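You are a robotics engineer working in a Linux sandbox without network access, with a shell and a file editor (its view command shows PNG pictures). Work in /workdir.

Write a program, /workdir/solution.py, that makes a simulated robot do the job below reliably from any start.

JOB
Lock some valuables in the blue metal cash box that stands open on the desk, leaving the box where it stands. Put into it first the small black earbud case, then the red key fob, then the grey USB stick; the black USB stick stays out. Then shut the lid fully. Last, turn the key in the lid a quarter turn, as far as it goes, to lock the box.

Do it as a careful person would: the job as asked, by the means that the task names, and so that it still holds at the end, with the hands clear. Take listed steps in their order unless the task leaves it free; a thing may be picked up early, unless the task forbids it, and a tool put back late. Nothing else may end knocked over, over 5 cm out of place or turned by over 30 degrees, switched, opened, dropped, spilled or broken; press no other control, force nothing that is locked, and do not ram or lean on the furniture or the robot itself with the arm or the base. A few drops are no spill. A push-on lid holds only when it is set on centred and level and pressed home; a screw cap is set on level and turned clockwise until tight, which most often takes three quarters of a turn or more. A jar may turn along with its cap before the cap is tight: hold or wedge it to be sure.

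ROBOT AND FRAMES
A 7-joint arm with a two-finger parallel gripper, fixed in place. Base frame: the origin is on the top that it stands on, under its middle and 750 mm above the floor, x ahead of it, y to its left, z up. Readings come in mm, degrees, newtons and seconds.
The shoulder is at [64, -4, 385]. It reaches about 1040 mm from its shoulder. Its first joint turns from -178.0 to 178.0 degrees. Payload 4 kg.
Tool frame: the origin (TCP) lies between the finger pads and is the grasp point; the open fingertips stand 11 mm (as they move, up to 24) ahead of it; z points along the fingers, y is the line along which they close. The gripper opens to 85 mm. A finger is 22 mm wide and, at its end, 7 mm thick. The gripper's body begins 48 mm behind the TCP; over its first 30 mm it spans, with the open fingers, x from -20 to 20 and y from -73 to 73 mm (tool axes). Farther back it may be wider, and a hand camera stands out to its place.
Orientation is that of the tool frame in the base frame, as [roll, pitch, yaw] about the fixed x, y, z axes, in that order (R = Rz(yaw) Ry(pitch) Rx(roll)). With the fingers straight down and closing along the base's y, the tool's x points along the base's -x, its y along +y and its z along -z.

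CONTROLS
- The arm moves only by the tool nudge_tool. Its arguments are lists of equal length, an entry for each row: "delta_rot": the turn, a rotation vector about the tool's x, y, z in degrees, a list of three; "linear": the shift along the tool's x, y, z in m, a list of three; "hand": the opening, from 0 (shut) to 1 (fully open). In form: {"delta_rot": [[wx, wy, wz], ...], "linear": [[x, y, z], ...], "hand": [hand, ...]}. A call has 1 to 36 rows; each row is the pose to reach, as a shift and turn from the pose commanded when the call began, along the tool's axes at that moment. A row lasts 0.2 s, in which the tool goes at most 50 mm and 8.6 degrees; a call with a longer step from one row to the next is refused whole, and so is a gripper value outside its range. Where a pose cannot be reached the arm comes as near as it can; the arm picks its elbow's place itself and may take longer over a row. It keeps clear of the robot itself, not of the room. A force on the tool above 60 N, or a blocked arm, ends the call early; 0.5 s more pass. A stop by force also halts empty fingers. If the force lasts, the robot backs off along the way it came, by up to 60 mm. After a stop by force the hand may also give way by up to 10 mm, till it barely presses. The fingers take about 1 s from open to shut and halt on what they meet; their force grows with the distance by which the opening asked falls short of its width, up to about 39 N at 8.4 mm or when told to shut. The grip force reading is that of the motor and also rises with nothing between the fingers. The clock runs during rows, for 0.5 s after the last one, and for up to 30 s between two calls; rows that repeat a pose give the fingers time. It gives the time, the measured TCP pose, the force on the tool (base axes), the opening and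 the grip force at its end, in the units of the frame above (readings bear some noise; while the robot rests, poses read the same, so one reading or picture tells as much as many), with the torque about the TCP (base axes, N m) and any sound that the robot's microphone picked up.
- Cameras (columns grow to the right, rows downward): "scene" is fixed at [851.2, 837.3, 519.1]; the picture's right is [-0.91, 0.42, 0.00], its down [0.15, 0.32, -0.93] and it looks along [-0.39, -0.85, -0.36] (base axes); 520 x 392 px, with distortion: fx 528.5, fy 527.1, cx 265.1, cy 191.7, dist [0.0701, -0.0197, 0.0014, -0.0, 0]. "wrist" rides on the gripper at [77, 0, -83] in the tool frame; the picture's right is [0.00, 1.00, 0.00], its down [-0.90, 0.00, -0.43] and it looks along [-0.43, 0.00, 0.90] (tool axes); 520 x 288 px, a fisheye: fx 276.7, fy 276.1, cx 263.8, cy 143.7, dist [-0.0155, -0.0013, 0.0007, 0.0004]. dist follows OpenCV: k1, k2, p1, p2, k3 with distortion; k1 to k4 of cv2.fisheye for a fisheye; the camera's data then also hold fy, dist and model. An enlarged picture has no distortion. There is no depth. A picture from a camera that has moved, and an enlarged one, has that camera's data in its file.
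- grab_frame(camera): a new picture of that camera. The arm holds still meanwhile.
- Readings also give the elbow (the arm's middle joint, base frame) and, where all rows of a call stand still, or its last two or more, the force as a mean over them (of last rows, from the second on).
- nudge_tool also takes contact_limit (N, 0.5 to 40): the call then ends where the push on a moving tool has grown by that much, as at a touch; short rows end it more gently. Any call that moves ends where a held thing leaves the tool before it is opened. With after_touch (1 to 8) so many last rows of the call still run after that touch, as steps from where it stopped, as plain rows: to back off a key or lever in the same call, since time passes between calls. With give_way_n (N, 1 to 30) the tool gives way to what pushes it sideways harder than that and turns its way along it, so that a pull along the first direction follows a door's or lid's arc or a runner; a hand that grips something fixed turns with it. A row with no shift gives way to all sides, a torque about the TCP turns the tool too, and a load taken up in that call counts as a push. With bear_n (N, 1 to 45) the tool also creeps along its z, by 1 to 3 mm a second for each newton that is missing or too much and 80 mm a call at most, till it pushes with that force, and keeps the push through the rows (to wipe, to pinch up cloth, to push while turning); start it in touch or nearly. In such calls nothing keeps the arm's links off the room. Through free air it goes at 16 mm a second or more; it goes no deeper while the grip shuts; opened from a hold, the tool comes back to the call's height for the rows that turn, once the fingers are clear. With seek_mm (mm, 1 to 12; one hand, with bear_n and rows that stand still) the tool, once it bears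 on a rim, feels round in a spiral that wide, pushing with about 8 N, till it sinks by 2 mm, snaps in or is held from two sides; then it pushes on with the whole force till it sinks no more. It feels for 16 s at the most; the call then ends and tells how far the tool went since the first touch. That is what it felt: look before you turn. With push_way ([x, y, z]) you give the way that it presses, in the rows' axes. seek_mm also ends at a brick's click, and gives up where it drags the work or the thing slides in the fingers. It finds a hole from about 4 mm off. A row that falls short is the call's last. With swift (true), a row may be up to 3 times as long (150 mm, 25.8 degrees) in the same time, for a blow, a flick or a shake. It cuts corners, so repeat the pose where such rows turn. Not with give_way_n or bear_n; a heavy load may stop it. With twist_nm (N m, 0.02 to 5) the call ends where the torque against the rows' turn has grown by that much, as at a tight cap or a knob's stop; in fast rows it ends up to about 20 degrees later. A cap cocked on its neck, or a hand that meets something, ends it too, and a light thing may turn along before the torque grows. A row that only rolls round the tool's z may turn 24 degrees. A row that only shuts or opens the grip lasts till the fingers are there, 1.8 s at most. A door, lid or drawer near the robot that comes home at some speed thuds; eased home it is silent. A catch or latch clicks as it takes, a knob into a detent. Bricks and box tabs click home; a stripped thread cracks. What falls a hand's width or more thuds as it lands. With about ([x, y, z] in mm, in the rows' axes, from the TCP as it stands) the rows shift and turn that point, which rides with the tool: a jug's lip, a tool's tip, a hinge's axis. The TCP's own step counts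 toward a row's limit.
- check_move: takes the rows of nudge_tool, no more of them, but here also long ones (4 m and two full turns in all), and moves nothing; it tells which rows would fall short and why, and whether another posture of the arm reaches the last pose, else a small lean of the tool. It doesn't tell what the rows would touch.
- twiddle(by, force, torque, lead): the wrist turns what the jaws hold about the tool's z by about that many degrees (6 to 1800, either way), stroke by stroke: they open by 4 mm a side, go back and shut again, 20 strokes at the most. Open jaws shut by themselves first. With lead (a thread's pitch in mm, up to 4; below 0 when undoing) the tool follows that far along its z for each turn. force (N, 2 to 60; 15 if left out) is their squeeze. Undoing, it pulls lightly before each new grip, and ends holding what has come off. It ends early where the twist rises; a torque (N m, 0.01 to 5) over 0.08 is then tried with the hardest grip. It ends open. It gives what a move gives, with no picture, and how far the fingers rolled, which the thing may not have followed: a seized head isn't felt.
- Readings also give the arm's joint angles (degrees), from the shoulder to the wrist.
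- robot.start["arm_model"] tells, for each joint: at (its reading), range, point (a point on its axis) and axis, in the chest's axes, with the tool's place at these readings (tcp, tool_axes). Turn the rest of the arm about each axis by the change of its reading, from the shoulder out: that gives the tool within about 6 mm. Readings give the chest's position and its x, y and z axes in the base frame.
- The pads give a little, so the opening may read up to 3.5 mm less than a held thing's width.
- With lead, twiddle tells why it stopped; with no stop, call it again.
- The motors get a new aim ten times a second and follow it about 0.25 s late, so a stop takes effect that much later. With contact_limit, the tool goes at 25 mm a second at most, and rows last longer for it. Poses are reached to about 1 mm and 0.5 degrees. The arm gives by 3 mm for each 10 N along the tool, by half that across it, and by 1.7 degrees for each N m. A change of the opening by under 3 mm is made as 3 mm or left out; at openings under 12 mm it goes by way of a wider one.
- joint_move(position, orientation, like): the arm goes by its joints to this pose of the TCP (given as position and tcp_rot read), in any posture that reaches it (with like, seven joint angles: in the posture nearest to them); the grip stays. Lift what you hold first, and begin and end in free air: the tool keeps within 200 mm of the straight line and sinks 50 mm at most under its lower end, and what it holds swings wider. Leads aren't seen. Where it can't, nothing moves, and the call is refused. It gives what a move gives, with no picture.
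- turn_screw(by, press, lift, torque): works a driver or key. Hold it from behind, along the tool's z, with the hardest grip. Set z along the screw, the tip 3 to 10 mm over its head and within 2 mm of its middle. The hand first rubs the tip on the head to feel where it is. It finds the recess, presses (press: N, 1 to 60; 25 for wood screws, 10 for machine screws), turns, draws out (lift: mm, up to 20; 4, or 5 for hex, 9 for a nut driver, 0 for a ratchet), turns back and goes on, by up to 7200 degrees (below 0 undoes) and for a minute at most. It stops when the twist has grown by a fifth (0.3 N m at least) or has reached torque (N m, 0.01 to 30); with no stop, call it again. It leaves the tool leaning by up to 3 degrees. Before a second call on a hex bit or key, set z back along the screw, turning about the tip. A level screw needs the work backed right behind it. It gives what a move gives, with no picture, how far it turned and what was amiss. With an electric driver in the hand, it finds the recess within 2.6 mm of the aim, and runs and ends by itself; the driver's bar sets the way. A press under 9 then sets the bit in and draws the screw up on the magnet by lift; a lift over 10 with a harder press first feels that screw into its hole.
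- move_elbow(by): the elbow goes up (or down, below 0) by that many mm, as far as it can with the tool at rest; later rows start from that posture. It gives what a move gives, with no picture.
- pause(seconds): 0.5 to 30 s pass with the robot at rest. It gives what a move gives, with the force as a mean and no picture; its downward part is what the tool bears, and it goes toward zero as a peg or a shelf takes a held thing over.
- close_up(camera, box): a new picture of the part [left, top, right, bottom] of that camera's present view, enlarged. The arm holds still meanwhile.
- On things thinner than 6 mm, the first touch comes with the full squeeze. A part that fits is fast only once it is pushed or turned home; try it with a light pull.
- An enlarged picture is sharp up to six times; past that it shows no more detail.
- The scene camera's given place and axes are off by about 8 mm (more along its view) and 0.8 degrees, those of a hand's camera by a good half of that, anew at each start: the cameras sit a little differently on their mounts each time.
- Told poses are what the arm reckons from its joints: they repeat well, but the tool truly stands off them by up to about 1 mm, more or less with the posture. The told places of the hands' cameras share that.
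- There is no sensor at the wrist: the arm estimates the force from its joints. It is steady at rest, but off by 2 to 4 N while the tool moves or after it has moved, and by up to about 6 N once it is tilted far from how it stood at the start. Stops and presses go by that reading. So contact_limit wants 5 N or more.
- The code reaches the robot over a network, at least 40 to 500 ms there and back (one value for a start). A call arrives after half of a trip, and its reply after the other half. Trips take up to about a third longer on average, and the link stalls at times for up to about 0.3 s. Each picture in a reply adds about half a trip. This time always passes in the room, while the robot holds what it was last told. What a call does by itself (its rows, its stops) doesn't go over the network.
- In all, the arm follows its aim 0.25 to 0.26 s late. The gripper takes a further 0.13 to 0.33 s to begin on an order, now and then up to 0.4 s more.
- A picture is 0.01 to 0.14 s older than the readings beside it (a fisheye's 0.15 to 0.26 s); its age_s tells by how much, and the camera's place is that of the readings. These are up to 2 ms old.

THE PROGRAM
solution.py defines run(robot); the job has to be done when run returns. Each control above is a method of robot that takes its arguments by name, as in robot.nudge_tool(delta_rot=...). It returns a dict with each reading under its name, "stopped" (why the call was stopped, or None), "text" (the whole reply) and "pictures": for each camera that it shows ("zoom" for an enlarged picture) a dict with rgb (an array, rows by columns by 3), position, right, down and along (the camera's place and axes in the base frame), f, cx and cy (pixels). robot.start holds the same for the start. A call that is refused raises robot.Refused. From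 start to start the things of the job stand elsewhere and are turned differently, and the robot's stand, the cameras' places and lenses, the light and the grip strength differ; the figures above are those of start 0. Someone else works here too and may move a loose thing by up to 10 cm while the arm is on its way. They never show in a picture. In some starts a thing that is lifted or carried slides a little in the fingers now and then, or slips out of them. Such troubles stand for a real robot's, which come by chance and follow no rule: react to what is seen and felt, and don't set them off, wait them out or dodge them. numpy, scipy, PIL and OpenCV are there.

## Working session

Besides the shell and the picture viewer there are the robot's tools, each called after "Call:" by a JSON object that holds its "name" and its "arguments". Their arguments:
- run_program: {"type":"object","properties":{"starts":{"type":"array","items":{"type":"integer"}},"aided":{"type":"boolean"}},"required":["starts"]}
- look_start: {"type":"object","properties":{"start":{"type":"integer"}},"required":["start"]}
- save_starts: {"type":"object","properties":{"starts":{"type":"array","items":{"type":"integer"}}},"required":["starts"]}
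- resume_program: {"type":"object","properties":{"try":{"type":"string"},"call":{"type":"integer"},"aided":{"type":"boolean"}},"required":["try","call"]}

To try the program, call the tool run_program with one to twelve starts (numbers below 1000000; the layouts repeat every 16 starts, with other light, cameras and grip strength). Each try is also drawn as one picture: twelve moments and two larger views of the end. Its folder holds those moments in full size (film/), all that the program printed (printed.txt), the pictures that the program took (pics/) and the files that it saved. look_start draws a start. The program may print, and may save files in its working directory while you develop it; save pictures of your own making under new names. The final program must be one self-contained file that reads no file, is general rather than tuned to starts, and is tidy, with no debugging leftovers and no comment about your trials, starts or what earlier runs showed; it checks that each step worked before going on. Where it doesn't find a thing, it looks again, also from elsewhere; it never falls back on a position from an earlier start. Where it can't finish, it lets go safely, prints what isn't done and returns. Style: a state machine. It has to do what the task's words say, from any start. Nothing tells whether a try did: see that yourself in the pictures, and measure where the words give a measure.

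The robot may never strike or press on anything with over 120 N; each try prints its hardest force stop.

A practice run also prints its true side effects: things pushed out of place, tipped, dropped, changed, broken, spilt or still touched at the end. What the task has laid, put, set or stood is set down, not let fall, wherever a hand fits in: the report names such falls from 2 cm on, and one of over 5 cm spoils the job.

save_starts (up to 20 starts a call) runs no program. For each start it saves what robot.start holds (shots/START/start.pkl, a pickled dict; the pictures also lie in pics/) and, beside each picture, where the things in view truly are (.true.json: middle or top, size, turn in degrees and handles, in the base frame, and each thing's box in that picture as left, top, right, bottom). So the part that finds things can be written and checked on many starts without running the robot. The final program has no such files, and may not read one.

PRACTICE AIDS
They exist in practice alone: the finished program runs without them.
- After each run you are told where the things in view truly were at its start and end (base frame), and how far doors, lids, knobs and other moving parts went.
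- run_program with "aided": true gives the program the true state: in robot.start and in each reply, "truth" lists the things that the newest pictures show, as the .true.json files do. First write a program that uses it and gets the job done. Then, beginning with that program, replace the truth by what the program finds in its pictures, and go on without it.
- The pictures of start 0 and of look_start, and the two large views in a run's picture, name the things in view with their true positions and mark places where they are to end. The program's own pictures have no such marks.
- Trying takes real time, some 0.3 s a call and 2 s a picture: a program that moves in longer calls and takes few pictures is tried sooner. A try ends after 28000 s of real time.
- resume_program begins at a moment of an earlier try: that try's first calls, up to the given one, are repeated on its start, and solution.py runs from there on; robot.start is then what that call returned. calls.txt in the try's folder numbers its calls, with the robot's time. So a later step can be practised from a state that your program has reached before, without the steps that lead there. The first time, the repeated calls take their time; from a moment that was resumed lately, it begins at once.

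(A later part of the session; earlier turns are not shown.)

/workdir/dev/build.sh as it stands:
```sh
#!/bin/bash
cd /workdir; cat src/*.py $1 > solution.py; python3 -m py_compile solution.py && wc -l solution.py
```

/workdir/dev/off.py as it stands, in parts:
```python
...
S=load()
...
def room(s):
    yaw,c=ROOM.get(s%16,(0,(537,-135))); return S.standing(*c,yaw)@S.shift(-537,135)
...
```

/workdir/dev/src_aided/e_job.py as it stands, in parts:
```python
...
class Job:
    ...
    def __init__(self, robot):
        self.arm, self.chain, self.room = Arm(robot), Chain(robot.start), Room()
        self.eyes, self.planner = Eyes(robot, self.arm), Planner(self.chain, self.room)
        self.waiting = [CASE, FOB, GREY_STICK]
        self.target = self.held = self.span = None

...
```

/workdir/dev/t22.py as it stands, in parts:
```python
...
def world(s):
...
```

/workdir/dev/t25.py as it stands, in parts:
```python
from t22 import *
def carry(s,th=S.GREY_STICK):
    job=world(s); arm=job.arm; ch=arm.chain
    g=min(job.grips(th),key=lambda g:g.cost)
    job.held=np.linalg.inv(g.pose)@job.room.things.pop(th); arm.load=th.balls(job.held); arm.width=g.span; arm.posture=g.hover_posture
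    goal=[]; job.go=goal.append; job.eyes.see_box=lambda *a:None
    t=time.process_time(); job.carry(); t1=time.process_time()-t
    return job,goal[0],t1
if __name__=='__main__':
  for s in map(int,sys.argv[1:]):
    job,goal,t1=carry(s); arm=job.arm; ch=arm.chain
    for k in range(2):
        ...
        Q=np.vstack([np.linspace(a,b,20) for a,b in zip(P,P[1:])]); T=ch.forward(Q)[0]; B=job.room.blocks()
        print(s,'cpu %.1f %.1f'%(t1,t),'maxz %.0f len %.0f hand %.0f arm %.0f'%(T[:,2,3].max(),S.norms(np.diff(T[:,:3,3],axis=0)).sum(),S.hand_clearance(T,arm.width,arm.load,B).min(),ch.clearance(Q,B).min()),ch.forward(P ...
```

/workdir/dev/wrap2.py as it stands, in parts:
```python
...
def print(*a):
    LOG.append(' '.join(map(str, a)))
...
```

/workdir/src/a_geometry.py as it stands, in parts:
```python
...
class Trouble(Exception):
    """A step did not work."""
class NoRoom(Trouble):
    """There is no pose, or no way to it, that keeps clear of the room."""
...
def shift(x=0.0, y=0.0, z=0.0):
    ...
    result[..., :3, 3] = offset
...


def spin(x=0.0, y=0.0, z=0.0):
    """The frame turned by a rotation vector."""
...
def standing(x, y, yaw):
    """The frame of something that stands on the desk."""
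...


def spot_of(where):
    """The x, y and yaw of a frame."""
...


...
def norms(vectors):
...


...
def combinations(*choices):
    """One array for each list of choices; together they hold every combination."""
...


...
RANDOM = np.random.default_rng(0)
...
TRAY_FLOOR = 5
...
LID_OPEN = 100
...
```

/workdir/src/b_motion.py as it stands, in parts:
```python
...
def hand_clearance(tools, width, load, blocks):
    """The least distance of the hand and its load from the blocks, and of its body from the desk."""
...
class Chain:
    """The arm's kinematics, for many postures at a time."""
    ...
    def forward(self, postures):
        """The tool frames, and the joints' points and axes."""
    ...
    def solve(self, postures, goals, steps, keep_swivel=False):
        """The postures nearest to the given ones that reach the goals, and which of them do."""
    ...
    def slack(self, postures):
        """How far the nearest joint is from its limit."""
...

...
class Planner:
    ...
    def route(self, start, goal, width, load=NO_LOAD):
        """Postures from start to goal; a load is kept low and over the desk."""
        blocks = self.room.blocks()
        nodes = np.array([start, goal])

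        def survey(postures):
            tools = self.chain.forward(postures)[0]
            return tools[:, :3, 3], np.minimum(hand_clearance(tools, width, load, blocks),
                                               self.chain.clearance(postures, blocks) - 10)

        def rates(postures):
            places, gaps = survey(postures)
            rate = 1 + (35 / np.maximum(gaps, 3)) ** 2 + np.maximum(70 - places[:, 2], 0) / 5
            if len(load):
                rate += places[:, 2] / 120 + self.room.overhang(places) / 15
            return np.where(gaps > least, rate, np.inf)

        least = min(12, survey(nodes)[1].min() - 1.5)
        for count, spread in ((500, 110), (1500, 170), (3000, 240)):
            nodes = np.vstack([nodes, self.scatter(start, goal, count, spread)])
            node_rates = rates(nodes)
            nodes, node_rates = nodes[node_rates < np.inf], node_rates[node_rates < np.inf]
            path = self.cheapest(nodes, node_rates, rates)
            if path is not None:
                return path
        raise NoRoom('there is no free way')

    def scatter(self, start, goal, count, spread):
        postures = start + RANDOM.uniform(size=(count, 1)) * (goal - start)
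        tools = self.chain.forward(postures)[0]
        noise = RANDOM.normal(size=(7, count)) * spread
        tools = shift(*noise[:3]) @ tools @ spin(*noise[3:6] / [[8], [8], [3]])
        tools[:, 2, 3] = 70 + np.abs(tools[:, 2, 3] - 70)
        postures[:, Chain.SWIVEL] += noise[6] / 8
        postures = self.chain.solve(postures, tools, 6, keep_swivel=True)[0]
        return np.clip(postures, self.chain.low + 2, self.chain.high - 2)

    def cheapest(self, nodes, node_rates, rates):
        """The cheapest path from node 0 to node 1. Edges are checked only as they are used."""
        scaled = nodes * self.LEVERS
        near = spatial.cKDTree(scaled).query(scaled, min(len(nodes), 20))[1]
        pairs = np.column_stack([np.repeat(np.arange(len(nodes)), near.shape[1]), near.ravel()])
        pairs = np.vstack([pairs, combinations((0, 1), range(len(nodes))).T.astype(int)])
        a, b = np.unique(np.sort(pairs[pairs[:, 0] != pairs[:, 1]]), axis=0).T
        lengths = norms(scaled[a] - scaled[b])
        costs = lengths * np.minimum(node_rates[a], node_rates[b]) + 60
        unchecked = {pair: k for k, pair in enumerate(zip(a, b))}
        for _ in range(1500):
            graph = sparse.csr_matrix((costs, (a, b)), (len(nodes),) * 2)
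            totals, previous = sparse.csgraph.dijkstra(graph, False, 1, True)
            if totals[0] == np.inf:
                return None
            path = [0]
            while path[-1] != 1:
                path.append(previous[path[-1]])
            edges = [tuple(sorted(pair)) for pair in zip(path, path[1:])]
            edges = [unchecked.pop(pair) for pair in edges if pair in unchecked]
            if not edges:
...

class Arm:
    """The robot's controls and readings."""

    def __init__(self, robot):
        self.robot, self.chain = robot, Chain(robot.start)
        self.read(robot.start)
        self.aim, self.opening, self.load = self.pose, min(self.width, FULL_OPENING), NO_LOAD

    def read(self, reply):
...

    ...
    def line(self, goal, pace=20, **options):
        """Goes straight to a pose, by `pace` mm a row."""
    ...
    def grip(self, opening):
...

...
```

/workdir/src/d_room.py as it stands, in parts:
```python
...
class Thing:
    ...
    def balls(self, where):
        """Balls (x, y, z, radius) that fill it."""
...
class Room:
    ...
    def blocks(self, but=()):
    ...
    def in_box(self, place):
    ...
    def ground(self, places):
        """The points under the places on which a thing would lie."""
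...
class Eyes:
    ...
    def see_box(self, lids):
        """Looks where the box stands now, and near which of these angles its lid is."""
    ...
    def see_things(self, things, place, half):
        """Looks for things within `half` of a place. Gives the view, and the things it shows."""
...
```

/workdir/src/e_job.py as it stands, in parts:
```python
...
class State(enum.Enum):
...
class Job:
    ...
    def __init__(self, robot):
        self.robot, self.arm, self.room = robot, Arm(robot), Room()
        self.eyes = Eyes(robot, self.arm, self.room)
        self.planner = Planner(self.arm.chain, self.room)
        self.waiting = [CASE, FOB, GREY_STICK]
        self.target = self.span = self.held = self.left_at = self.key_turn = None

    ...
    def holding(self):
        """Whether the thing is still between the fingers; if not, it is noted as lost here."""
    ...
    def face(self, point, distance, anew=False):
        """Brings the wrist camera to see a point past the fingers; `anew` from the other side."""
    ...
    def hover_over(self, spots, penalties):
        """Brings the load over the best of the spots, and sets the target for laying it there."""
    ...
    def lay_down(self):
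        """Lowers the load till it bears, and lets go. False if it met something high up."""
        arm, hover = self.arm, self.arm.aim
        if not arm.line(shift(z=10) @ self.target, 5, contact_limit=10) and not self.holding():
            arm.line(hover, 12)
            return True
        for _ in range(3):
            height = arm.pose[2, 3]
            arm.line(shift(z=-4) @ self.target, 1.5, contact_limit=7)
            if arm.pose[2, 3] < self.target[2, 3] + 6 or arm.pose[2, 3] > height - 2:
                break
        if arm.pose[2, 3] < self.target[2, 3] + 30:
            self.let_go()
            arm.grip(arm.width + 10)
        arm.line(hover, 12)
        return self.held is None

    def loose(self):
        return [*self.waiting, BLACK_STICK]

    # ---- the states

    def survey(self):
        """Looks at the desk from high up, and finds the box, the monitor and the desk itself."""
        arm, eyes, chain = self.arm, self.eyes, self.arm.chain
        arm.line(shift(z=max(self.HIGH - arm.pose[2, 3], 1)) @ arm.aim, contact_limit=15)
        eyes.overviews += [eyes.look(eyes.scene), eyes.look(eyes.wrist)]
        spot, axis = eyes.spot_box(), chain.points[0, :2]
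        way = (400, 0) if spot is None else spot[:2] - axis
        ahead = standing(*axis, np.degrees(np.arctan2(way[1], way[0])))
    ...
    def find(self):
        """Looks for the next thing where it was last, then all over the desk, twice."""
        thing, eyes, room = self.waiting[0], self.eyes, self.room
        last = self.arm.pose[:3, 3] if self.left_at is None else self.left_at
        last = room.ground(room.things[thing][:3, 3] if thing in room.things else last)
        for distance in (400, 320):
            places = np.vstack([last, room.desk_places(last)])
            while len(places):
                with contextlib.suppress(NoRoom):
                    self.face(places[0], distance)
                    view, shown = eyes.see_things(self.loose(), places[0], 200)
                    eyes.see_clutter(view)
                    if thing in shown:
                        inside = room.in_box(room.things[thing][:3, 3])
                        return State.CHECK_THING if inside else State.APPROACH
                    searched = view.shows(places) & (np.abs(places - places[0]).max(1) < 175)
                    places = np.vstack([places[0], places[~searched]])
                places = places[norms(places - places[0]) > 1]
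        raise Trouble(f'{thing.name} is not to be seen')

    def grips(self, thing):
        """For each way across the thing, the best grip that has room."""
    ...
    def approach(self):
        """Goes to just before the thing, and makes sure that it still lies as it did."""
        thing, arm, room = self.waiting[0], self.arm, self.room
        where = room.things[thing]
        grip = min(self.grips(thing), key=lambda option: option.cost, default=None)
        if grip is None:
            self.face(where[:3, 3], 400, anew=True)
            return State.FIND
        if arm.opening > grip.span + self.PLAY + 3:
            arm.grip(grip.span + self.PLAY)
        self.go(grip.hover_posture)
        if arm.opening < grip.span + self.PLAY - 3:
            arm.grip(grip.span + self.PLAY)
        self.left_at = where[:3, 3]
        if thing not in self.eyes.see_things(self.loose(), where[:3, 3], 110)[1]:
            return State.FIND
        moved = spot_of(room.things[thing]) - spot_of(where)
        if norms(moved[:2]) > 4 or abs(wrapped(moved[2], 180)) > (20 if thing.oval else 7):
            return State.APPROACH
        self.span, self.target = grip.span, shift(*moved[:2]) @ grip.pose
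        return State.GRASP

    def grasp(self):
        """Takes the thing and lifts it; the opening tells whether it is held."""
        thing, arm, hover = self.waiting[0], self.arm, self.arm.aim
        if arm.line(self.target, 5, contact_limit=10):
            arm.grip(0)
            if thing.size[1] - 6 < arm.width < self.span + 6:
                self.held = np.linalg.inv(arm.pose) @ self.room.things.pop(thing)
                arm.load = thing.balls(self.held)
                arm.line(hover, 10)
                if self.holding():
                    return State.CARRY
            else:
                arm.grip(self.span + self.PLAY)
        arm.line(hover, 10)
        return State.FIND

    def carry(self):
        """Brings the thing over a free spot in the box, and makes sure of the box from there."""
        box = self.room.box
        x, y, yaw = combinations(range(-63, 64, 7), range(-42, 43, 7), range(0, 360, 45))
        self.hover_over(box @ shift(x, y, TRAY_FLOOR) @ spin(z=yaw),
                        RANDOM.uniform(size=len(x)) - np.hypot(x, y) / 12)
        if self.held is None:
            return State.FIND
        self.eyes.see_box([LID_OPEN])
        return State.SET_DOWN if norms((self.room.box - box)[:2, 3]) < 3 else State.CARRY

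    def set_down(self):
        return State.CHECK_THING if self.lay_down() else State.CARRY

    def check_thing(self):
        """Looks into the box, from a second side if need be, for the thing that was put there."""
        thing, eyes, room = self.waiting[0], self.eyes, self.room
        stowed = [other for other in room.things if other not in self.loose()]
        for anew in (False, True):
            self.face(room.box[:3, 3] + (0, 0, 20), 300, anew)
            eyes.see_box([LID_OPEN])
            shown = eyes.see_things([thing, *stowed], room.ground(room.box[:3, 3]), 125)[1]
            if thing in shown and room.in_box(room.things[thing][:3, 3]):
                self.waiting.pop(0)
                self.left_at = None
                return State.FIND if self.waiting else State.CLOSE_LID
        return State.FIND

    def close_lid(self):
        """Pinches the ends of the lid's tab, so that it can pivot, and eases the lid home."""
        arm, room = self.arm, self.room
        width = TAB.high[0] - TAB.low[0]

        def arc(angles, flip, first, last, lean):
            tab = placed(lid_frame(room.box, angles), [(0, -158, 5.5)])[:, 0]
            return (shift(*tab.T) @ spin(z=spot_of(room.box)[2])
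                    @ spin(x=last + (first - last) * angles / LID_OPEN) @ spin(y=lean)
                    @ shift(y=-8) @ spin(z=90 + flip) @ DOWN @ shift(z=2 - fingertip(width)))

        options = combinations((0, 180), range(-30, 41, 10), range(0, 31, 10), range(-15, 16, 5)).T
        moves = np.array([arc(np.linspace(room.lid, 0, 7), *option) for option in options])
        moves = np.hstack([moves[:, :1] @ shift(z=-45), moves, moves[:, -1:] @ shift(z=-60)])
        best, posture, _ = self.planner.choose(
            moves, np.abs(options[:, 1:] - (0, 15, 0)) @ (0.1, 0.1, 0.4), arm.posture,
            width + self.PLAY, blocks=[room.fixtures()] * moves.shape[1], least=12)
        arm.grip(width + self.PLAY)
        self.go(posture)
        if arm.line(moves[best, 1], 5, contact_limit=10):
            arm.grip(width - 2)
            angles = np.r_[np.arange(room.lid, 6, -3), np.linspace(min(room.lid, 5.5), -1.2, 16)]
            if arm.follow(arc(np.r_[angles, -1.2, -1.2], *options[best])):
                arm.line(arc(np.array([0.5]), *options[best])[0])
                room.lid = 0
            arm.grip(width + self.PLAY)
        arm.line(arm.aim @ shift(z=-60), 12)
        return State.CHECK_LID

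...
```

```bash
cd /workdir && python3 - <<'E'
s=open('src/b_motion.py').read()
s=s.replace('''            if path is not None:
                return path
        raise NoRoom('there is no free way')
''','''            if path is not None:
                return self.improved(path, rates) if len(load) else path
        raise NoRoom('there is no free way')

    def improved(self, path, rates):
        """The path with its corners moved to where it costs least."""
        marks = np.r_[0, np.cumsum(norms(np.diff(path, axis=0) * self.LEVERS))]
        while len(path) < min(marks[-1] / 200, 6):
            longest = np.diff(marks).argmax()
            path, marks = (np.insert(row, longest + 1, row[longest:longest + 2].mean(0), 0)
                           for row in (path, marks))
        nudges = np.eye(path.size)[7:-7].reshape(-1, *path.shape) / self.LEVERS

        def costs(paths, count):
            along = np.linspace(paths[:, :-1], paths[:, 1:], count)
            rate = np.minimum(rates(along.reshape(-1, 7)), 1e4).reshape(along.shape[:-1])
            return (rate.mean(0) * norms(np.diff(paths, axis=1) * self.LEVERS)).sum(1)

        for _ in range(30):
            slopes = costs(path + 3 * nudges, 12) - costs(path - 3 * nudges, 12)
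            way = np.tensordot(np.clip(slopes, -30, 30), nudges, 1)
            options = path - np.multiply.outer(np.r_[0, np.geomspace(0.05, 10, 7)], way)
            options = np.clip(options, self.chain.low + 1, self.chain.high - 1)
            path = options[costs(options, 40).argmin()]
        return path
''')
open('src/b_motion.py','w').write(s)
E
cd dev; sed -i 's/, P\[:,6\].round())/)/' t25.py; OMP_NUM_THREADS=1 python3 t25.py 0 1 4 8 9 12
```

```text
0 cpu 1.2 7.0 maxz 401 len 913 hand 20 arm 48 [[180, -230, 100], [131, -149, 203], [136, -140, 350], [201, -74, 401], [230, 65, 375], [447, 53, 111]]
0 cpu 1.2 7.2 maxz 266 len 711 hand 20 arm 48 [[180, -230, 100], [129, -210, 245], [129, -150, 266], [176, -46, 251], [226, 3, 244], [447, 53, 111]]
1 cpu 1.1 6.2 maxz 489 len 1269 hand 20 arm 48 [[180, -230, 100], [113, -171, 229], [413, -239, 462], [510, -62, 489], [439, 121, 272], [439, 86, 111]]
1 cpu 1.1 3.1 maxz 254 len 769 hand 18 arm 48 [[180, -230, 100], [128, -206, 168], [124, -156, 254], [170, -37, 254], [223, 122, 213], [439, 86, 111]]
4 cpu 0.8 3.1 maxz 265 len 606 hand 20 arm 50 [[0, -255, 100], [13, -164, 201], [58, -117, 260], [158, -90, 265], [270, -60, 221], [317, -98, 111]]
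4 cpu 0.8 8.0 maxz 278 len 644 hand 20 arm 50 [[0, -255, 100], [-4, -193, 202], [-7, -181, 268], [29, -158, 278], [108, -140, 271], [249, -89, 256], [317, -98, 111]]
8 cpu 1.1 3.7 maxz 271 len 656 hand 8 arm 77 [[-222, -180, 100], [-140, -168, 141], [-38, -139, 204], [-21, -187, 263], [64, -363, 271], [48, -360, 110]]
8 cpu 1.1 3.7 maxz 285 len 697 hand 8 arm 77 [[-222, -180, 100], [-177, -164, 109], [-49, -119, 230], [25, -222, 285], [89, -363, 271], [48, -360, 110]]
9 cpu 1.0 7.7 maxz 520 len 1340 hand 20 arm 45 [[135, -230, 101], [86, -180, 226], [82, -174, 275], [272, -254, 390], [536, -87, 520], [348, 145, 111]]
9 cpu 1.0 9.9 maxz 497 len 1185 hand 20 arm 45 [[135, -230, 101], [95, -198, 161], [115, -198, 254], [232, -237, 367], [420, -164, 497], [435, 20, 447], [348, 122, 273], [348, 145, 111]]
12 cpu 1.2 4.8 maxz 410 len 911 hand 20 arm 45 [[135, -230, 101], [98, -184, 184], [64, -172, 276], [108, -142, 409], [191, 12, 410], [329, 66, 262], [372, 68, 111]]
12 cpu 1.2 9.2 maxz 484 len 1254 hand 20 arm 45 [[135, -230, 101], [88, -180, 192], [161, -228, 294], [464, -195, 484], [524, -53, 483], [448, 68, 244], [423, 34, 151], [372, 68, 111]]
```

```bash
cd /workdir && python3 - <<'E'
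s=open('src/b_motion.py').read()
old=s[s.index("        least = min(12, survey(nodes)[1].min() - 1.5)"):s.index("class Arm:")]
new='''        least = min(12, survey(nodes)[1].min() - 1.5)
        for spread in (100, 160, 240):
            nodes = np.vstack([nodes, self.scatter(start, goal, spread)])
            nodes = nodes[rates(nodes) < np.inf]
            path = self.cheapest(nodes, rates)
            if path is not None:
                break
        else:
            raise NoRoom('there is no free way')
        for spread in (70, 45, 25) if len(load) else ():
            near = np.linspace(path[:-1], path[1:], 80).reshape(-1, 7)
            near += RANDOM.normal(size=near.shape) * spread / self.LEVERS
            near = near[(self.chain.slack(near) > 1) & (rates(near) < np.inf)]
            path = self.cheapest(np.vstack([start, goal, path[1:-1], near]), rates, len(path))
        return path

    def scatter(self, start, goal, spread):
        """Postures round the direct way; half of them are raised and drawn in to the robot."""
        postures = start + RANDOM.uniform(size=(2400, 1)) * (goal - start)
        tools, noise = self.chain.forward(postures)[0], RANDOM.normal(size=(7, 2400)) * spread
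        out = tools[::2, :2, 3] - self.chain.points[0, :2]
        tools[::2, :2, 3] += out * (RANDOM.uniform(110, 280, 1200) / norms(out) - 1)[:, None]
        tools[::2, 2, 3], noise[:2, ::2] = RANDOM.uniform(150, 450, 1200), noise[:2, ::2] / 3
        tools = shift(*noise[:3]) @ tools @ spin(*noise[3:6] / [[8], [8], [3]])
        tools[:, 2, 3] = 70 + np.abs(tools[:, 2, 3] - 70)
        postures[:, Chain.SWIVEL] += noise[6] / 8
        postures = self.chain.solve(postures, tools, 6, keep_swivel=True)[0]
        return np.clip(postures, self.chain.low + 2, self.chain.high - 2)

    def cheapest(self, nodes, rates, linked=2):
        """The cheapest path from node 0 to node 1, or None. The first nodes are linked to all,
        the others to their neighbours. A link is checked only once it promises a cheap path."""
        scaled, node_rates = nodes * self.LEVERS, rates(nodes)
        near = spatial.cKDTree(scaled).query(scaled, min(len(nodes), 20))[1]
        pairs = np.column_stack([np.repeat(np.arange(len(nodes)), near.shape[1]), near.ravel()])
        pairs = np.vstack([pairs, combinations(range(linked), range(len(nodes))).T.astype(int)])
        a, b = np.unique(np.sort(pairs[pairs[:, 0] != pairs[:, 1]]), axis=0).T
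        lengths, unchecked = norms(scaled[a] - scaled[b]), np.ones(len(a), bool)
        costs = lengths * (node_rates[a] + node_rates[b]) / 2.3 + 100
        while True:
            graph = sparse.csr_matrix((costs, (a, b)), (len(nodes),) * 2)
            totals, previous = sparse.csgraph.dijkstra(graph, False, [0, 1], True)
            through = costs + np.minimum(totals[0, a] + totals[1, b], totals[0, b] + totals[1, a])
            if totals[0, 1] == np.inf:
                return None
            if not unchecked[through < totals[0, 1] + 0.01].any():
                break
            links = np.flatnonzero(unchecked)[np.argsort(through[unchecked])[:80]]
            ways = [np.linspace(nodes[a[k]], nodes[b[k]], int(lengths[k] / 14) + 3) for k in links]
            found = np.split(rates(np.vstack(ways)), np.cumsum([len(way) for way in ways])[:-1])
            costs[links] = lengths[links] * [part.mean() for part in found] + 100
            unchecked[links] = False
        path = [0]
        while path[-1] != 1:
            path.append(previous[1, path[-1]])
        return nodes[path]


'''
s=s.replace(old,new)
open('src/b_motion.py','w').write(s)
E
cd dev; OMP_NUM_THREADS=1 python3 t25.py 0 1 4 8 9 12
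```

```text
0 cpu 1.1 3.2 maxz 371 len 901 hand 20 arm 48 [[180, -230, 100], [118, -197, 236], [155, -78, 337], [221, 79, 371], [447, 53, 111]]
0 cpu 1.1 3.0 maxz 314 len 803 hand 18 arm 48 [[180, -230, 100], [162, -209, 118], [117, -185, 245], [130, -95, 314], [233, 63, 310], [447, 53, 111]]
1 cpu 1.1 3.2 maxz 284 len 840 hand 20 arm 48 [[180, -230, 100], [53, -201, 224], [155, -62, 284], [205, 48, 258], [267, 120, 209], [437, 79, 111]]
1 cpu 1.1 3.5 maxz 276 len 728 hand 14 arm 48 [[180, -230, 100], [151, -209, 171], [132, -134, 231], [220, 24, 276], [224, 101, 212], [437, 79, 111]]
4 cpu 0.8 2.3 maxz 270 len 641 hand 19 arm 50 [[0, -255, 100], [14, -147, 232], [107, -99, 270], [264, -38, 198], [314, -104, 111]]
4 cpu 0.8 2.4 maxz 278 len 635 hand 20 arm 50 [[0, -255, 100], [22, -166, 235], [82, -135, 278], [271, -42, 227], [314, -104, 111]]
8 cpu 1.2 2.3 maxz 287 len 660 hand 8 arm 77 [[-222, -180, 100], [-173, -169, 106], [-64, -112, 210], [19, -282, 287], [80, -344, 244], [51, -367, 110]]
8 cpu 1.2 2.3 maxz 284 len 714 hand 8 arm 72 [[-222, -180, 100], [-164, -167, 112], [-98, -73, 200], [-16, -158, 275], [55, -326, 284], [51, -367, 110]]
9 cpu 1.0 4.2 maxz 532 len 1275 hand 20 arm 45 [[135, -230, 101], [112, -209, 169], [189, -232, 289], [306, -241, 393], [546, -101, 532], [347, 152, 111]]
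9 cpu 1.0 4.1 maxz 493 len 1331 hand 20 arm 45 [[135, -230, 101], [57, -140, 228], [376, -226, 470], [475, -36, 493], [347, 152, 111]]
12 cpu 1.2 3.8 maxz 489 len 1301 hand 17 arm 45 [[135, -230, 101], [109, -159, 215], [485, -172, 489], [513, 88, 444], [374, 61, 111]]
12 cpu 1.2 3.4 maxz 510 len 1312 hand 20 arm 45 [[135, -230, 101], [109, -190, 215], [471, -196, 510], [555, 30, 463], [374, 61, 111]]
```

```bash
cd /workdir && python3 - <<'E'
s=open('src/e_job.py').read()
old=s[s.index("    def carry(self):"):s.index("        if self.held is None:\n            return State.FIND\n        self.eyes.see_box")]
new='''    def carry(self):
        """Brings the thing over a free spot in the box, and makes sure of the box from there.

        Spots at the ends leave room for the next thing; with none free, it goes on top of another.
        """
        box = self.room.box
        x, y, yaw = combinations(range(-63, 64, 7), range(-42, 43, 7), range(0, 360, 45))
        spots = [box @ shift(x, y, TRAY_FLOOR) @ spin(z=yaw)]
        penalties = [RANDOM.uniform(size=len(x)) - np.abs(x) * (len(self.waiting) - 1) / 8]
        for other in self.stowed():
            yaw = np.arange(0, 360, 15)
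            spots.append(self.room.things[other] @ shift(z=other.size[2] + 5) @ spin(z=yaw))
            penalties.append(np.full(len(yaw), 15 + other.size[2]))
        self.hover_over(np.vstack(spots), np.hstack(penalties))
'''
s=s.replace(old,new)
s=s.replace('''    # ---- the states
''','''    def stowed(self):
        return [thing for thing in self.room.things if thing not in self.loose()]

    # ---- the states
''')
s=s.replace('''        stowed = [other for other in room.things if other not in self.loose()]
''','')
s=s.replace("[thing, *stowed]","[thing, *self.stowed()]")
s=s.replace("arm.line(shift(z=-4) @ self.target, 1.5, contact_limit=7)","arm.line(shift(z=-9) @ self.target, 1.5, contact_limit=7)")
open('src/e_job.py','w').write(s)
E
cd dev; cat > t28.py <<'E'
from t22 import *
for s in range(16):
    job=world(s); arm=job.arm; out=[]
    for th in (S.CASE,S.FOB,S.GREY_STICK):
        if th not in job.room.things: out.append('missing'); job.waiting.pop(0); continue
        g=min(job.grips(th),key=lambda g:g.cost)
        job.held=np.linalg.inv(g.pose)@job.room.things.pop(th); arm.load=th.balls(job.held); arm.width=g.span; arm.posture=g.hover_posture
        job.go=lambda p:None; job.eyes.see_box=lambda *a:None
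        job.carry(); W=job.target@job.held; sp=S.spot_of(np.linalg.inv(job.room.box)@W)
        gap=S.hand_clearance(job.target[None],arm.width+10,arm.load,job.room.blocks())[0]
        out.append('%s z%.0f lean %.0f gap %.0f'%(sp.round(),W[2,3],np.degrees(np.arccos(min(W[2,2],1))),gap))
        job.room.things[th]=S.shift(z=W[2,3])@S.standing(*S.spot_of(W)); job.waiting.pop(0)
    print(s,' | '.join(out))
E
OMP_NUM_THREADS=1 python3 t28.py
```

```text
0 [-28.   0.  45.] z5 lean 0 gap 17 | [ 56.   0. 180.] z5 lean 0 gap 16 | [ 14. -35. -90.] z5 lean 0 gap 6
1 [-56.   0.  -0.] z5 lean 0 gap 9 | [ 56.   0. 180.] z5 lean 0 gap 16 | [ 14. -35.  90.] z5 lean 0 gap 8
2 [-56.   0.  -0.] z5 lean 0 gap 9 | [ 56.   0. 180.] z5 lean 0 gap 16 | [ 14. -35.  90.] z5 lean 0 gap 8
3 [ 14.  14. -45.] z5 lean 0 gap 17 | [-56.  -7.   0.] z5 lean 0 gap 12 | [ 63. -28.  -0.] z5 lean 16 gap 6
4 [-56.  -0. 180.] z5 lean 0 gap 9 | [56. -0. -0.] z5 lean 16 gap 16 | [ 14. -35. -90.] z5 lean 8 gap 9
5 [-56.   0.  -0.] z5 lean 0 gap 9 | [ 56.   0. 180.] z5 lean 0 gap 16 | [ 14. -35. -90.] z5 lean 0 gap 8
6 [-56.  -0.   0.] z5 lean 0 gap 9 | [  56.    0. -180.] z5 lean 0 gap 16 | [ 14. -35.  90.] z5 lean 0 gap 8
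7 [-49.  28. -45.] z5 lean 0 gap 10 | [ 56.   0. 180.] z5 lean 0 gap 16 | [ -7. -28.  90.] z5 lean 0 gap 13
8 [ 56.   7. 180.] z5 lean 0 gap 10 | [-56.   0.  -0.] z5 lean 0 gap 16 | [ -7. -35. -90.] z5 lean 0 gap 9
9 [ 42.   7. 180.] z5 lean 0 gap 11 | [-56.   0. 180.] z5 lean 0 gap 16 | [-14. -35. -90.] z5 lean 0 gap 8
10 [56.  0. -0.] z5 lean 0 gap 9 | [-56.  -0.   0.] z5 lean 0 gap 16 | [-14. -35. -90.] z5 lean 0 gap 8
11 [ 28.  28. 180.] z5 lean 0 gap 15 | [-56.   0. 180.] z5 lean 0 gap 16 | [ -7. -35.  90.] z5 lean 0 gap 9
12 [ 56.  -0. 180.] z5 lean 0 gap 9 | [-56.   0. 180.] z5 lean 0 gap 16 | [-14. -35.  90.] z5 lean 0 gap 8
13 [ 56.  -0. 180.] z5 lean 0 gap 9 | [-56.   0. 180.] z5 lean 0 gap 16 | [-14. -35.  90.] z5 lean 0 gap 8
14 [ 21.   7. 135.] z5 lean 8 gap 18 | [-56.   0.   0.] z5 lean 0 gap 13 | [-14. -35. -90.] z5 lean 0 gap 6
15 [-56.   0.   0.] z5 lean 0 gap 9 | [ 56.   0. 180.] z5 lean 0 gap 16 | [ 14. -35. -90.] z5 lean 0 gap 8
```

```bash
cd /workdir && python3 - <<'E'
s=open('src/e_job.py').read()
old=s[s.index("        if arm.line(self.target, 5, contact_limit=10):\n            arm.grip(0)\n            if thing.size[1]"):s.index("    def carry(self):")]
new='''        if arm.line(self.target, 5, contact_limit=10):
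            self.held = np.linalg.inv(arm.pose) @ self.room.things[thing]
            if self.holding():
                arm.load = thing.balls(self.held)
                arm.line(hover, 10)
                if self.holding():
                    del self.room.things[thing]
                    return State.CARRY
        arm.line(hover, 10)
        return State.FIND

'''
s=s.replace(old,new)
s=s.replace("        self.span, self.target = grip.span, shift(*moved[:2]) @ grip.pose","        self.target = shift(*moved[:2]) @ grip.pose")
s=s.replace("self.target = self.span = self.held","self.target = self.held")
old=s[s.index("    def check_thing(self):"):s.index("    def close_lid(self):")]
new='''    def check_thing(self):
        """Looks into the box, from a second side if need be, for the thing that was put there."""
        thing, eyes, room = self.waiting[0], self.eyes, self.room
        for anew in (False, True):
            self.face(room.box[:3, 3] + (0, 0, 20), 300, anew)
            eyes.see_box([LID_OPEN])
            if thing in eyes.see_things([thing, *self.stowed()], room.ground(room.box[:3, 3]), 125)[1]:
                return self.next_thing() if room.in_box(room.things[thing][:3, 3]) else State.FIND
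        return State.FIND

'''
s=s.replace(old,new)
s=s.replace('''        raise Trouble(f'{thing.name} is not to be seen')
''','''            if self.left_at is not None and room.in_box(self.left_at):
                print(f'Not seen in the box, where {thing.name} was let go, but nowhere else either.')
                return self.next_thing()
        raise Trouble(f'{thing.name} is not to be seen')
''')
s=s.replace('''    # ---- the states
''','''    def next_thing(self):
        self.waiting, self.left_at = self.waiting[1:], None
        return State.FIND if self.waiting else State.CLOSE_LID

    # ---- the states
''')
open('src/e_job.py','w').write(s)
E
dev/build.sh dev/wrap2.py
cat > dev/brief.py <<'E'
import sys,re,glob
for pat in sys.argv[1:]:
  for d in sorted(glob.glob(f'/workdir/runs/{pat}*/log.txt')):
    L=open(d).read().split('\n'); st=[l.split()[0] for l in L if re.match(r'[A-Z_]+ \d',l)]
    ab={'SURVEY':'S','CALIBRATE':'Cal','FIND':'F','APPROACH':'A','GRASP':'G','CARRY':'C','SET_DOWN':'D','CHECK_THING':'T|','CLOSE_LID':'L','CHECK_LID':'l','CHECK_KEY':'k','TURN_KEY':'K','GIVE_UP':'X'}
    print(d.split('/')[-2],''.join(ab.get(s,s) for s in st),'looks',sum('see the black' in l for l in L))
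    for l in L:
        if 'left the tool' in l or 'Stopped' in l or 'Not ' in l or 'Error' in l or 'thud' in l or ('MOVED' in l and 'GRASP' not in l) or ('STOP' in l and 'force on the tool changed' not in l): print('   ',l.strip()[:140])
        if 'slid' in l:
            v=[float(x) for x in re.findall(r'slid \[(.*)\]',l)[0].split()]
            if max(map(abs,v))>4: print('    slid',v,l.split()[1])
E
```

```text
1418 solution.py
```

Call:
{"name": "run_program", "arguments": {"starts": [2,3,4,6,7,8], "aided": true}}

```text
start 2: the program ran to its end; ended at 398 s after 161 calls; force stops 0; side effects: none; picture: runs/021_start2/film.png
truly, at the start (base frame, mm): earbud case middle [576.0, -2.0, 13.0], turned 173.0 degrees; cash box middle [402.0, 84.0, 30.0], turned -147.0 degrees; key fob middle [825.0, 8.0, 6.0], turned -168.0 degrees; USB stick middle [180.0, -222.0, 4.0], turned 180.0 degrees; cash box lid middle [454.0, 4.0, 138.0], turned to 100.0 degrees (shut 0.0, open 100.0); cash box key middle [467.0, -15.0, 178.0], turned to 90.0 degrees (shut 0.0, open 90.0); monitor middle [537.0, -135.0, 211.0], turned 180.0 degrees; coin middle [436.0, 90.0, 5.0], turned -144.0 degrees; coin middle [395.0, 67.0, 5.0], turned -151.0 degrees; coin middle [361.0, 43.0, 6.0], turned -143.0 degrees; coin middle [473.0, 116.0, 6.0], turned -143.0 degrees; coin middle [369.0, 111.0, 5.0], turned -143.0 degrees; coin middle [407.0, 145.0, 5.0], turned -143.0 degrees; coin middle [326.0, 88.0, 5.0], turned -151.0 degrees; coin middle [439.0, 168.0, 6.0], turned -151.0 degrees; monitor cord middle [653.0, -241.0, 57.0]
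truly, at the end (base frame, mm): cash box middle [403.0, 84.0, 30.0], turned -145.0 degrees; cash box lid middle [402.0, 86.0, 65.0], turned to -0.0 degrees (shut 0.0, open 100.0); cash box key middle [377.0, 121.0, 82.0], turned to 0.0 degrees (shut 0.0, open 90.0); monitor middle [537.0, -135.0, 211.0], turned 180.0 degrees; desk drawer key middle [255.0, 203.0, -78.0], turned to 0.0 degrees (shut 0.0, open 90.0); USB stick middle [220.0, -222.0, 4.0], turned 180.0 degrees; desk drawer middle [126.0, 39.0, -113.0], slid to 0.0 (shut 0.0, open 320.0)
truly, parts that move: cash box lid turns from 0 (shut) to 100 (open) degrees: 100 at the start, -0 to 100 on the way, -0 at the end; cash box key turns from 0 (shut) to 90 (open) degrees: 90 at the start, -0 to 90 on the way, 0 at the end; desk drawer key turns from 0 (shut) to 90 (open) degrees: 0 at the start, 0 to 0 on the way, 0 at the end; desk drawer slides from 0 (shut) to 320 (open) mm: 0 at the start, 0 to 0 on the way, 0 at the end
The three things are in the box, its lid is shut and its key is turned.

start 3: the program ran to its end; ended at 334 s after 145 calls; force stops 0; side effects: none; picture: runs/021_start3/film.png
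truly, at the start (base frame, mm): earbud case middle [854.0, -66.0, 13.0], turned 171.0 degrees; cash box middle [540.0, 92.0, 30.0], turned -64.0 degrees; key fob middle [791.0, 160.0, 6.0], turned -160.0 degrees; USB stick middle [180.0, -222.0, 4.0], turned 180.0 degrees; cash box lid middle [625.0, 134.0, 138.0], turned to 100.0 degrees (shut 0.0, open 100.0); cash box key middle [646.0, 144.0, 178.0], turned to 90.0 degrees (shut 0.0, open 90.0); coin middle [538.0, 126.0, 5.0], turned -61.0 degrees; coin middle [480.0, 104.0, 5.0], turned -60.0 degrees
truly, at the end (base frame, mm): cash box middle [538.0, 92.0, 30.0], turned -63.0 degrees; cash box lid middle [537.0, 91.0, 65.0], turned to -0.0 degrees (shut 0.0, open 100.0); cash box key middle [498.0, 71.0, 82.0], turned to 0.0 degrees (shut 0.0, open 90.0); monitor middle [537.0, -135.0, 211.0], turned 180.0 degrees; monitor cord middle [652.0, -242.0, 57.0]; desk drawer key middle [255.0, 203.0, -78.0], turned to 0.0 degrees (shut 0.0, open 90.0); USB stick middle [220.0, -222.0, 4.0], turned 180.0 degrees
truly, parts that move: cash box lid turns from 0 (shut) to 100 (open) degrees: 100 at the start, -0 to 100 on the way, -0 at the end; cash box key turns from 0 (shut) to 90 (open) degrees: 90 at the start, -0 to 90 on the way, 0 at the end; desk drawer key turns from 0 (shut) to 90 (open) degrees: 0 at the start, 0 to 0 on the way, 0 at the end; desk drawer slides from 0 (shut) to 320 (open) mm: 0 at the start, 0 to 0 on the way, 0 at the end
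The three things are in the box, its lid is shut and its key is turned.

start 4: the program ran to its end; ended at 358 s after 150 calls; force stops 0; side effects: none; picture: runs/021_start4/film.png
truly, at the start (base frame, mm): earbud case middle [651.0, -342.0, 13.0], turned -148.0 degrees; cash box middle [281.0, -88.0, 30.0], turned 152.0 degrees; key fob middle [503.0, -321.0, 6.0], turned 79.0 degrees; USB stick middle [6.0, -249.0, 4.0], turned 135.0 degrees; cash box lid middle [236.0, -172.0, 138.0], turned to 100.0 degrees (shut 0.0, open 100.0); cash box key middle [225.0, -193.0, 178.0], turned to 90.0 degrees (shut 0.0, open 90.0); monitor middle [320.0, -440.0, 211.0], turned 135.0 degrees; coin middle [343.0, -135.0, 6.0], turned 156.0 degrees; coin middle [372.0, -81.0, 6.0], turned 147.0 degrees; coin middle [302.0, -115.0, 5.0], turned 154.0 degrees; coin middle [337.0, -63.0, 5.0], turned 156.0 degrees; coin middle [262.0, -91.0, 5.0], turned 148.0 degrees; coin middle [288.0, -46.0, 5.0], turned 156.0 degrees; coin middle [225.0, -72.0, 6.0], turned 155.0 degrees
truly, at the end (base frame, mm): cash box middle [282.0, -88.0, 30.0], turned 154.0 degrees; cash box lid middle [283.0, -87.0, 65.0], turned to -0.0 degrees (shut 0.0, open 100.0); cash box key middle [302.0, -48.0, 82.0], turned to 0.0 degrees (shut 0.0, open 90.0); desk drawer key middle [359.0, -1.0, -78.0], turned to 0.0 degrees (shut 0.0, open 90.0); desk drawer middle [152.0, -26.0, -113.0], slid to 0.0 (shut 0.0, open 320.0); monitor middle [320.0, -440.0, 211.0], turned 135.0 degrees
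truly, parts that move: cash box lid turns from 0 (shut) to 100 (open) degrees: 100 at the start, -0 to 100 on the way, -0 at the end; cash box key turns from 0 (shut) to 90 (open) degrees: 90 at the start, -0 to 90 on the way, 0 at the end; desk drawer key turns from 0 (shut) to 90 (open) degrees: 0 at the start, 0 to 0 on the way, 0 at the end; desk drawer slides from 0 (shut) to 320 (open) mm: 0 at the start, 0 to 0 on the way, 0 at the end
The three things are in the box, its lid is shut and its key is turned.

start 6: the program ran to its end; ended at 23 s after 10 calls; force stops 0; side effects: none; picture: runs/021_start6/film.png
truly, at the start (base frame, mm): earbud case middle [555.0, 121.0, 13.0], turned 164.0 degrees; cash box middle [374.0, 118.0, 30.0], turned 165.0 degrees; key fob middle [731.0, 121.0, 6.0], turned 2.0 degrees; USB stick middle [180.0, -222.0, 4.0], turned 180.0 degrees; cash box lid middle [350.0, 26.0, 138.0], turned to 100.0 degrees (shut 0.0, open 100.0); cash box key middle [344.0, 3.0, 178.0], turned to 90.0 degrees (shut 0.0, open 90.0); monitor middle [537.0, -135.0, 211.0], turned 180.0 degrees; monitor power point switch middle [690.0, -337.0, 202.0], turned to 8.0 degrees (shut -8.0, open 8.0); coin middle [446.0, 87.0, 6.0], turned 169.0 degrees
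truly, at the end (base frame, mm): earbud case middle [555.0, 121.0, 13.0], turned 164.0 degrees; cash box middle [374.0, 118.0, 30.0], turned 165.0 degrees; key fob middle [731.0, 121.0, 6.0], turned 2.0 degrees; USB stick middle [180.0, -222.0, 4.0], turned 180.0 degrees; cash box lid middle [350.0, 26.0, 138.0], turned to 100.0 degrees (shut 0.0, open 100.0); cash box key middle [344.0, 3.0, 178.0], turned to 90.0 degrees (shut 0.0, open 90.0)
truly, parts that move: cash box lid turns from 0 (shut) to 100 (open) degrees: 100 at the start, 100 to 100 on the way, 100 at the end; cash box key turns from 0 (shut) to 90 (open) degrees: 90 at the start, 90 to 90 on the way, 90 at the end; monitor power point switch turns from -8 (shut) to 8 (open) degrees: 8 at the start, 8 to 8 on the way, 8 at the end
Not done: put in the earbud case, put in the key fob, put in the grey USB stick, shut the lid, turn the key

start 7: the program ran to its end; ended at 352 s after 143 calls; force stops 0; side effects: none; picture: runs/021_start7/film.png
truly, at the start (base frame, mm): earbud case middle [914.0, 40.0, 13.0], turned 141.0 degrees; cash box middle [494.0, 123.0, 30.0], turned 93.0 degrees; key fob middle [821.0, 145.0, 6.0], turned 148.0 degrees; USB stick middle [180.0, -222.0, 4.0], turned 180.0 degrees; cash box lid middle [399.0, 117.0, 138.0], turned to 100.0 degrees (shut 0.0, open 100.0); cash box key middle [376.0, 116.0, 178.0], turned to 90.0 degrees (shut 0.0, open 90.0); monitor middle [535.0, -132.0, 211.0], turned 178.0 degrees; monitor power point switch middle [690.0, -337.0, 202.0], turned to 8.0 degrees (shut -8.0, open 8.0); monitor plug middle [690.0, -329.0, 150.0], turned 180.0 degrees; coin middle [487.0, 45.0, 6.0], turned 97.0 degrees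; monitor cord middle [652.0, -239.0, 57.0]; coin middle [549.0, 49.0, 6.0], turned 89.0 degrees; coin middle [482.0, 90.0, 5.0], turned 96.0 degrees; coin middle [545.0, 89.0, 5.0], turned 98.0 degrees
truly, at the end (base frame, mm): cash box middle [495.0, 122.0, 30.0], turned 96.0 degrees; cash box lid middle [497.0, 123.0, 65.0], turned to -0.0 degrees (shut 0.0, open 100.0); cash box key middle [540.0, 127.0, 82.0], turned to 0.0 degrees (shut 0.0, open 90.0); monitor middle [535.0, -132.0, 211.0], turned 178.0 degrees; monitor cord middle [652.0, -239.0, 57.0]; PIN note middle [910.0, 120.0, 1.0], its own corners [[933.0, 155.0, 0.0], [875.0, 143.0, 0.0], [887.0, 84.0, 0.0], [946.0, 97.0, 0.0]], 100% lying open; desk drawer key middle [255.0, 203.0, -78.0], turned to 0.0 degrees (shut 0.0, open 90.0)
truly, parts that move: cash box lid turns from 0 (shut) to 100 (open) degrees: 100 at the start, -0 to 100 on the way, -0 at the end; cash box key turns from 0 (shut) to 90 (open) degrees: 90 at the start, -0 to 90 on the way, 0 at the end; monitor power point switch turns from -8 (shut) to 8 (open) degrees: 8 at the start, 8 to 8 on the way, 8 at the end; desk drawer key turns from 0 (shut) to 90 (open) degrees: 0 at the start, 0 to 0 on the way, 0 at the end
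The three things are in the box, its lid is shut and its key is turned.

start 8: the program ran to its end; ended at 327 s after 139 calls; force stops 0; side effects: none; picture: runs/021_start8/film.png
truly, at the start (base frame, mm): earbud case middle [131.0, -813.0, 13.0], turned 29.0 degrees; cash box middle [95.0, -345.0, 30.0], turned 18.0 degrees; key fob middle [68.0, -582.0, 6.0], turned 128.0 degrees; USB stick middle [-222.0, -180.0, 4.0], turned 90.0 degrees; cash box lid middle [65.0, -255.0, 138.0], turned to 100.0 degrees (shut 0.0, open 100.0)
truly, at the end (base frame, mm): cash box middle [95.0, -347.0, 30.0], turned 21.0 degrees; cash box lid middle [95.0, -349.0, 65.0], turned to -0.0 degrees (shut 0.0, open 100.0); cash box key middle [111.0, -389.0, 82.0], turned to 0.0 degrees (shut 0.0, open 90.0); monitor middle [-135.0, -537.0, 211.0], turned 90.0 degrees; desk drawer key middle [203.0, -255.0, -78.0], turned to 0.0 degrees (shut 0.0, open 90.0)
truly, parts that move: cash box lid turns from 0 (shut) to 100 (open) degrees: 100 at the start, -0 to 100 on the way, -0 at the end; cash box key turns from 0 (shut) to 90 (open) degrees: 90 at the start, -0 to 90 on the way, 0 at the end; desk drawer key turns from 0 (shut) to 90 (open) degrees: 0 at the start, 0 to 0 on the way, 0 at the end; desk drawer slides from 0 (shut) to 320 (open) mm: 0 at the start, 0 to 0 on the way, 0 at the end
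The three things are in the box, its lid is shut and its key is turned.
```

```bash
cd /workdir && cat runs/021_start6/log.txt | head -80 && cat runs/021_start6/printed.txt | head -40 && cat runs/021_start6/calls.txt && wc -l src/*.py
```

```text
SURVEY 0 0.0 [458. -43. 432.] [-137.  -38.  -85.   86.  -39.   96. -131.] w 85.1 cpu 0
   search [ 381.8  110.  -194.1] 0.42
   REFUSED 5 joint_move it found no way there; nothing moved
   REFUSED 7 joint_move it found no way there; nothing moved
Stopped at SURVEY: the arm does not get there.
GIVE_UP 8 19.0 [345.  54. 573.] [ -89.  -31.  -44.   86.  -33.  106. -112.] w 85.1 cpu 1
Not done: put in the earbud case, put in the key fob, put in the grey USB stick, shut the lid, turn the key
Not done: put in the earbud case, put in the key fob, put in the grey USB stick, shut the lid, turn the key
1 2.8 s nudge_tool
2 3.1 s close_up
3 3.5 s close_up
4 6.4 s joint_move
5 12.8 s nudge_tool
6 19.0 s nudge_tool
7 20.6 s nudge_tool
8 23.3 s nudge_tool
  151 src/a_geometry.py
  304 src/b_motion.py
  271 src/c_vision.py
  240 src/d_room.py
  372 src/e_job.py
 1338 total
```

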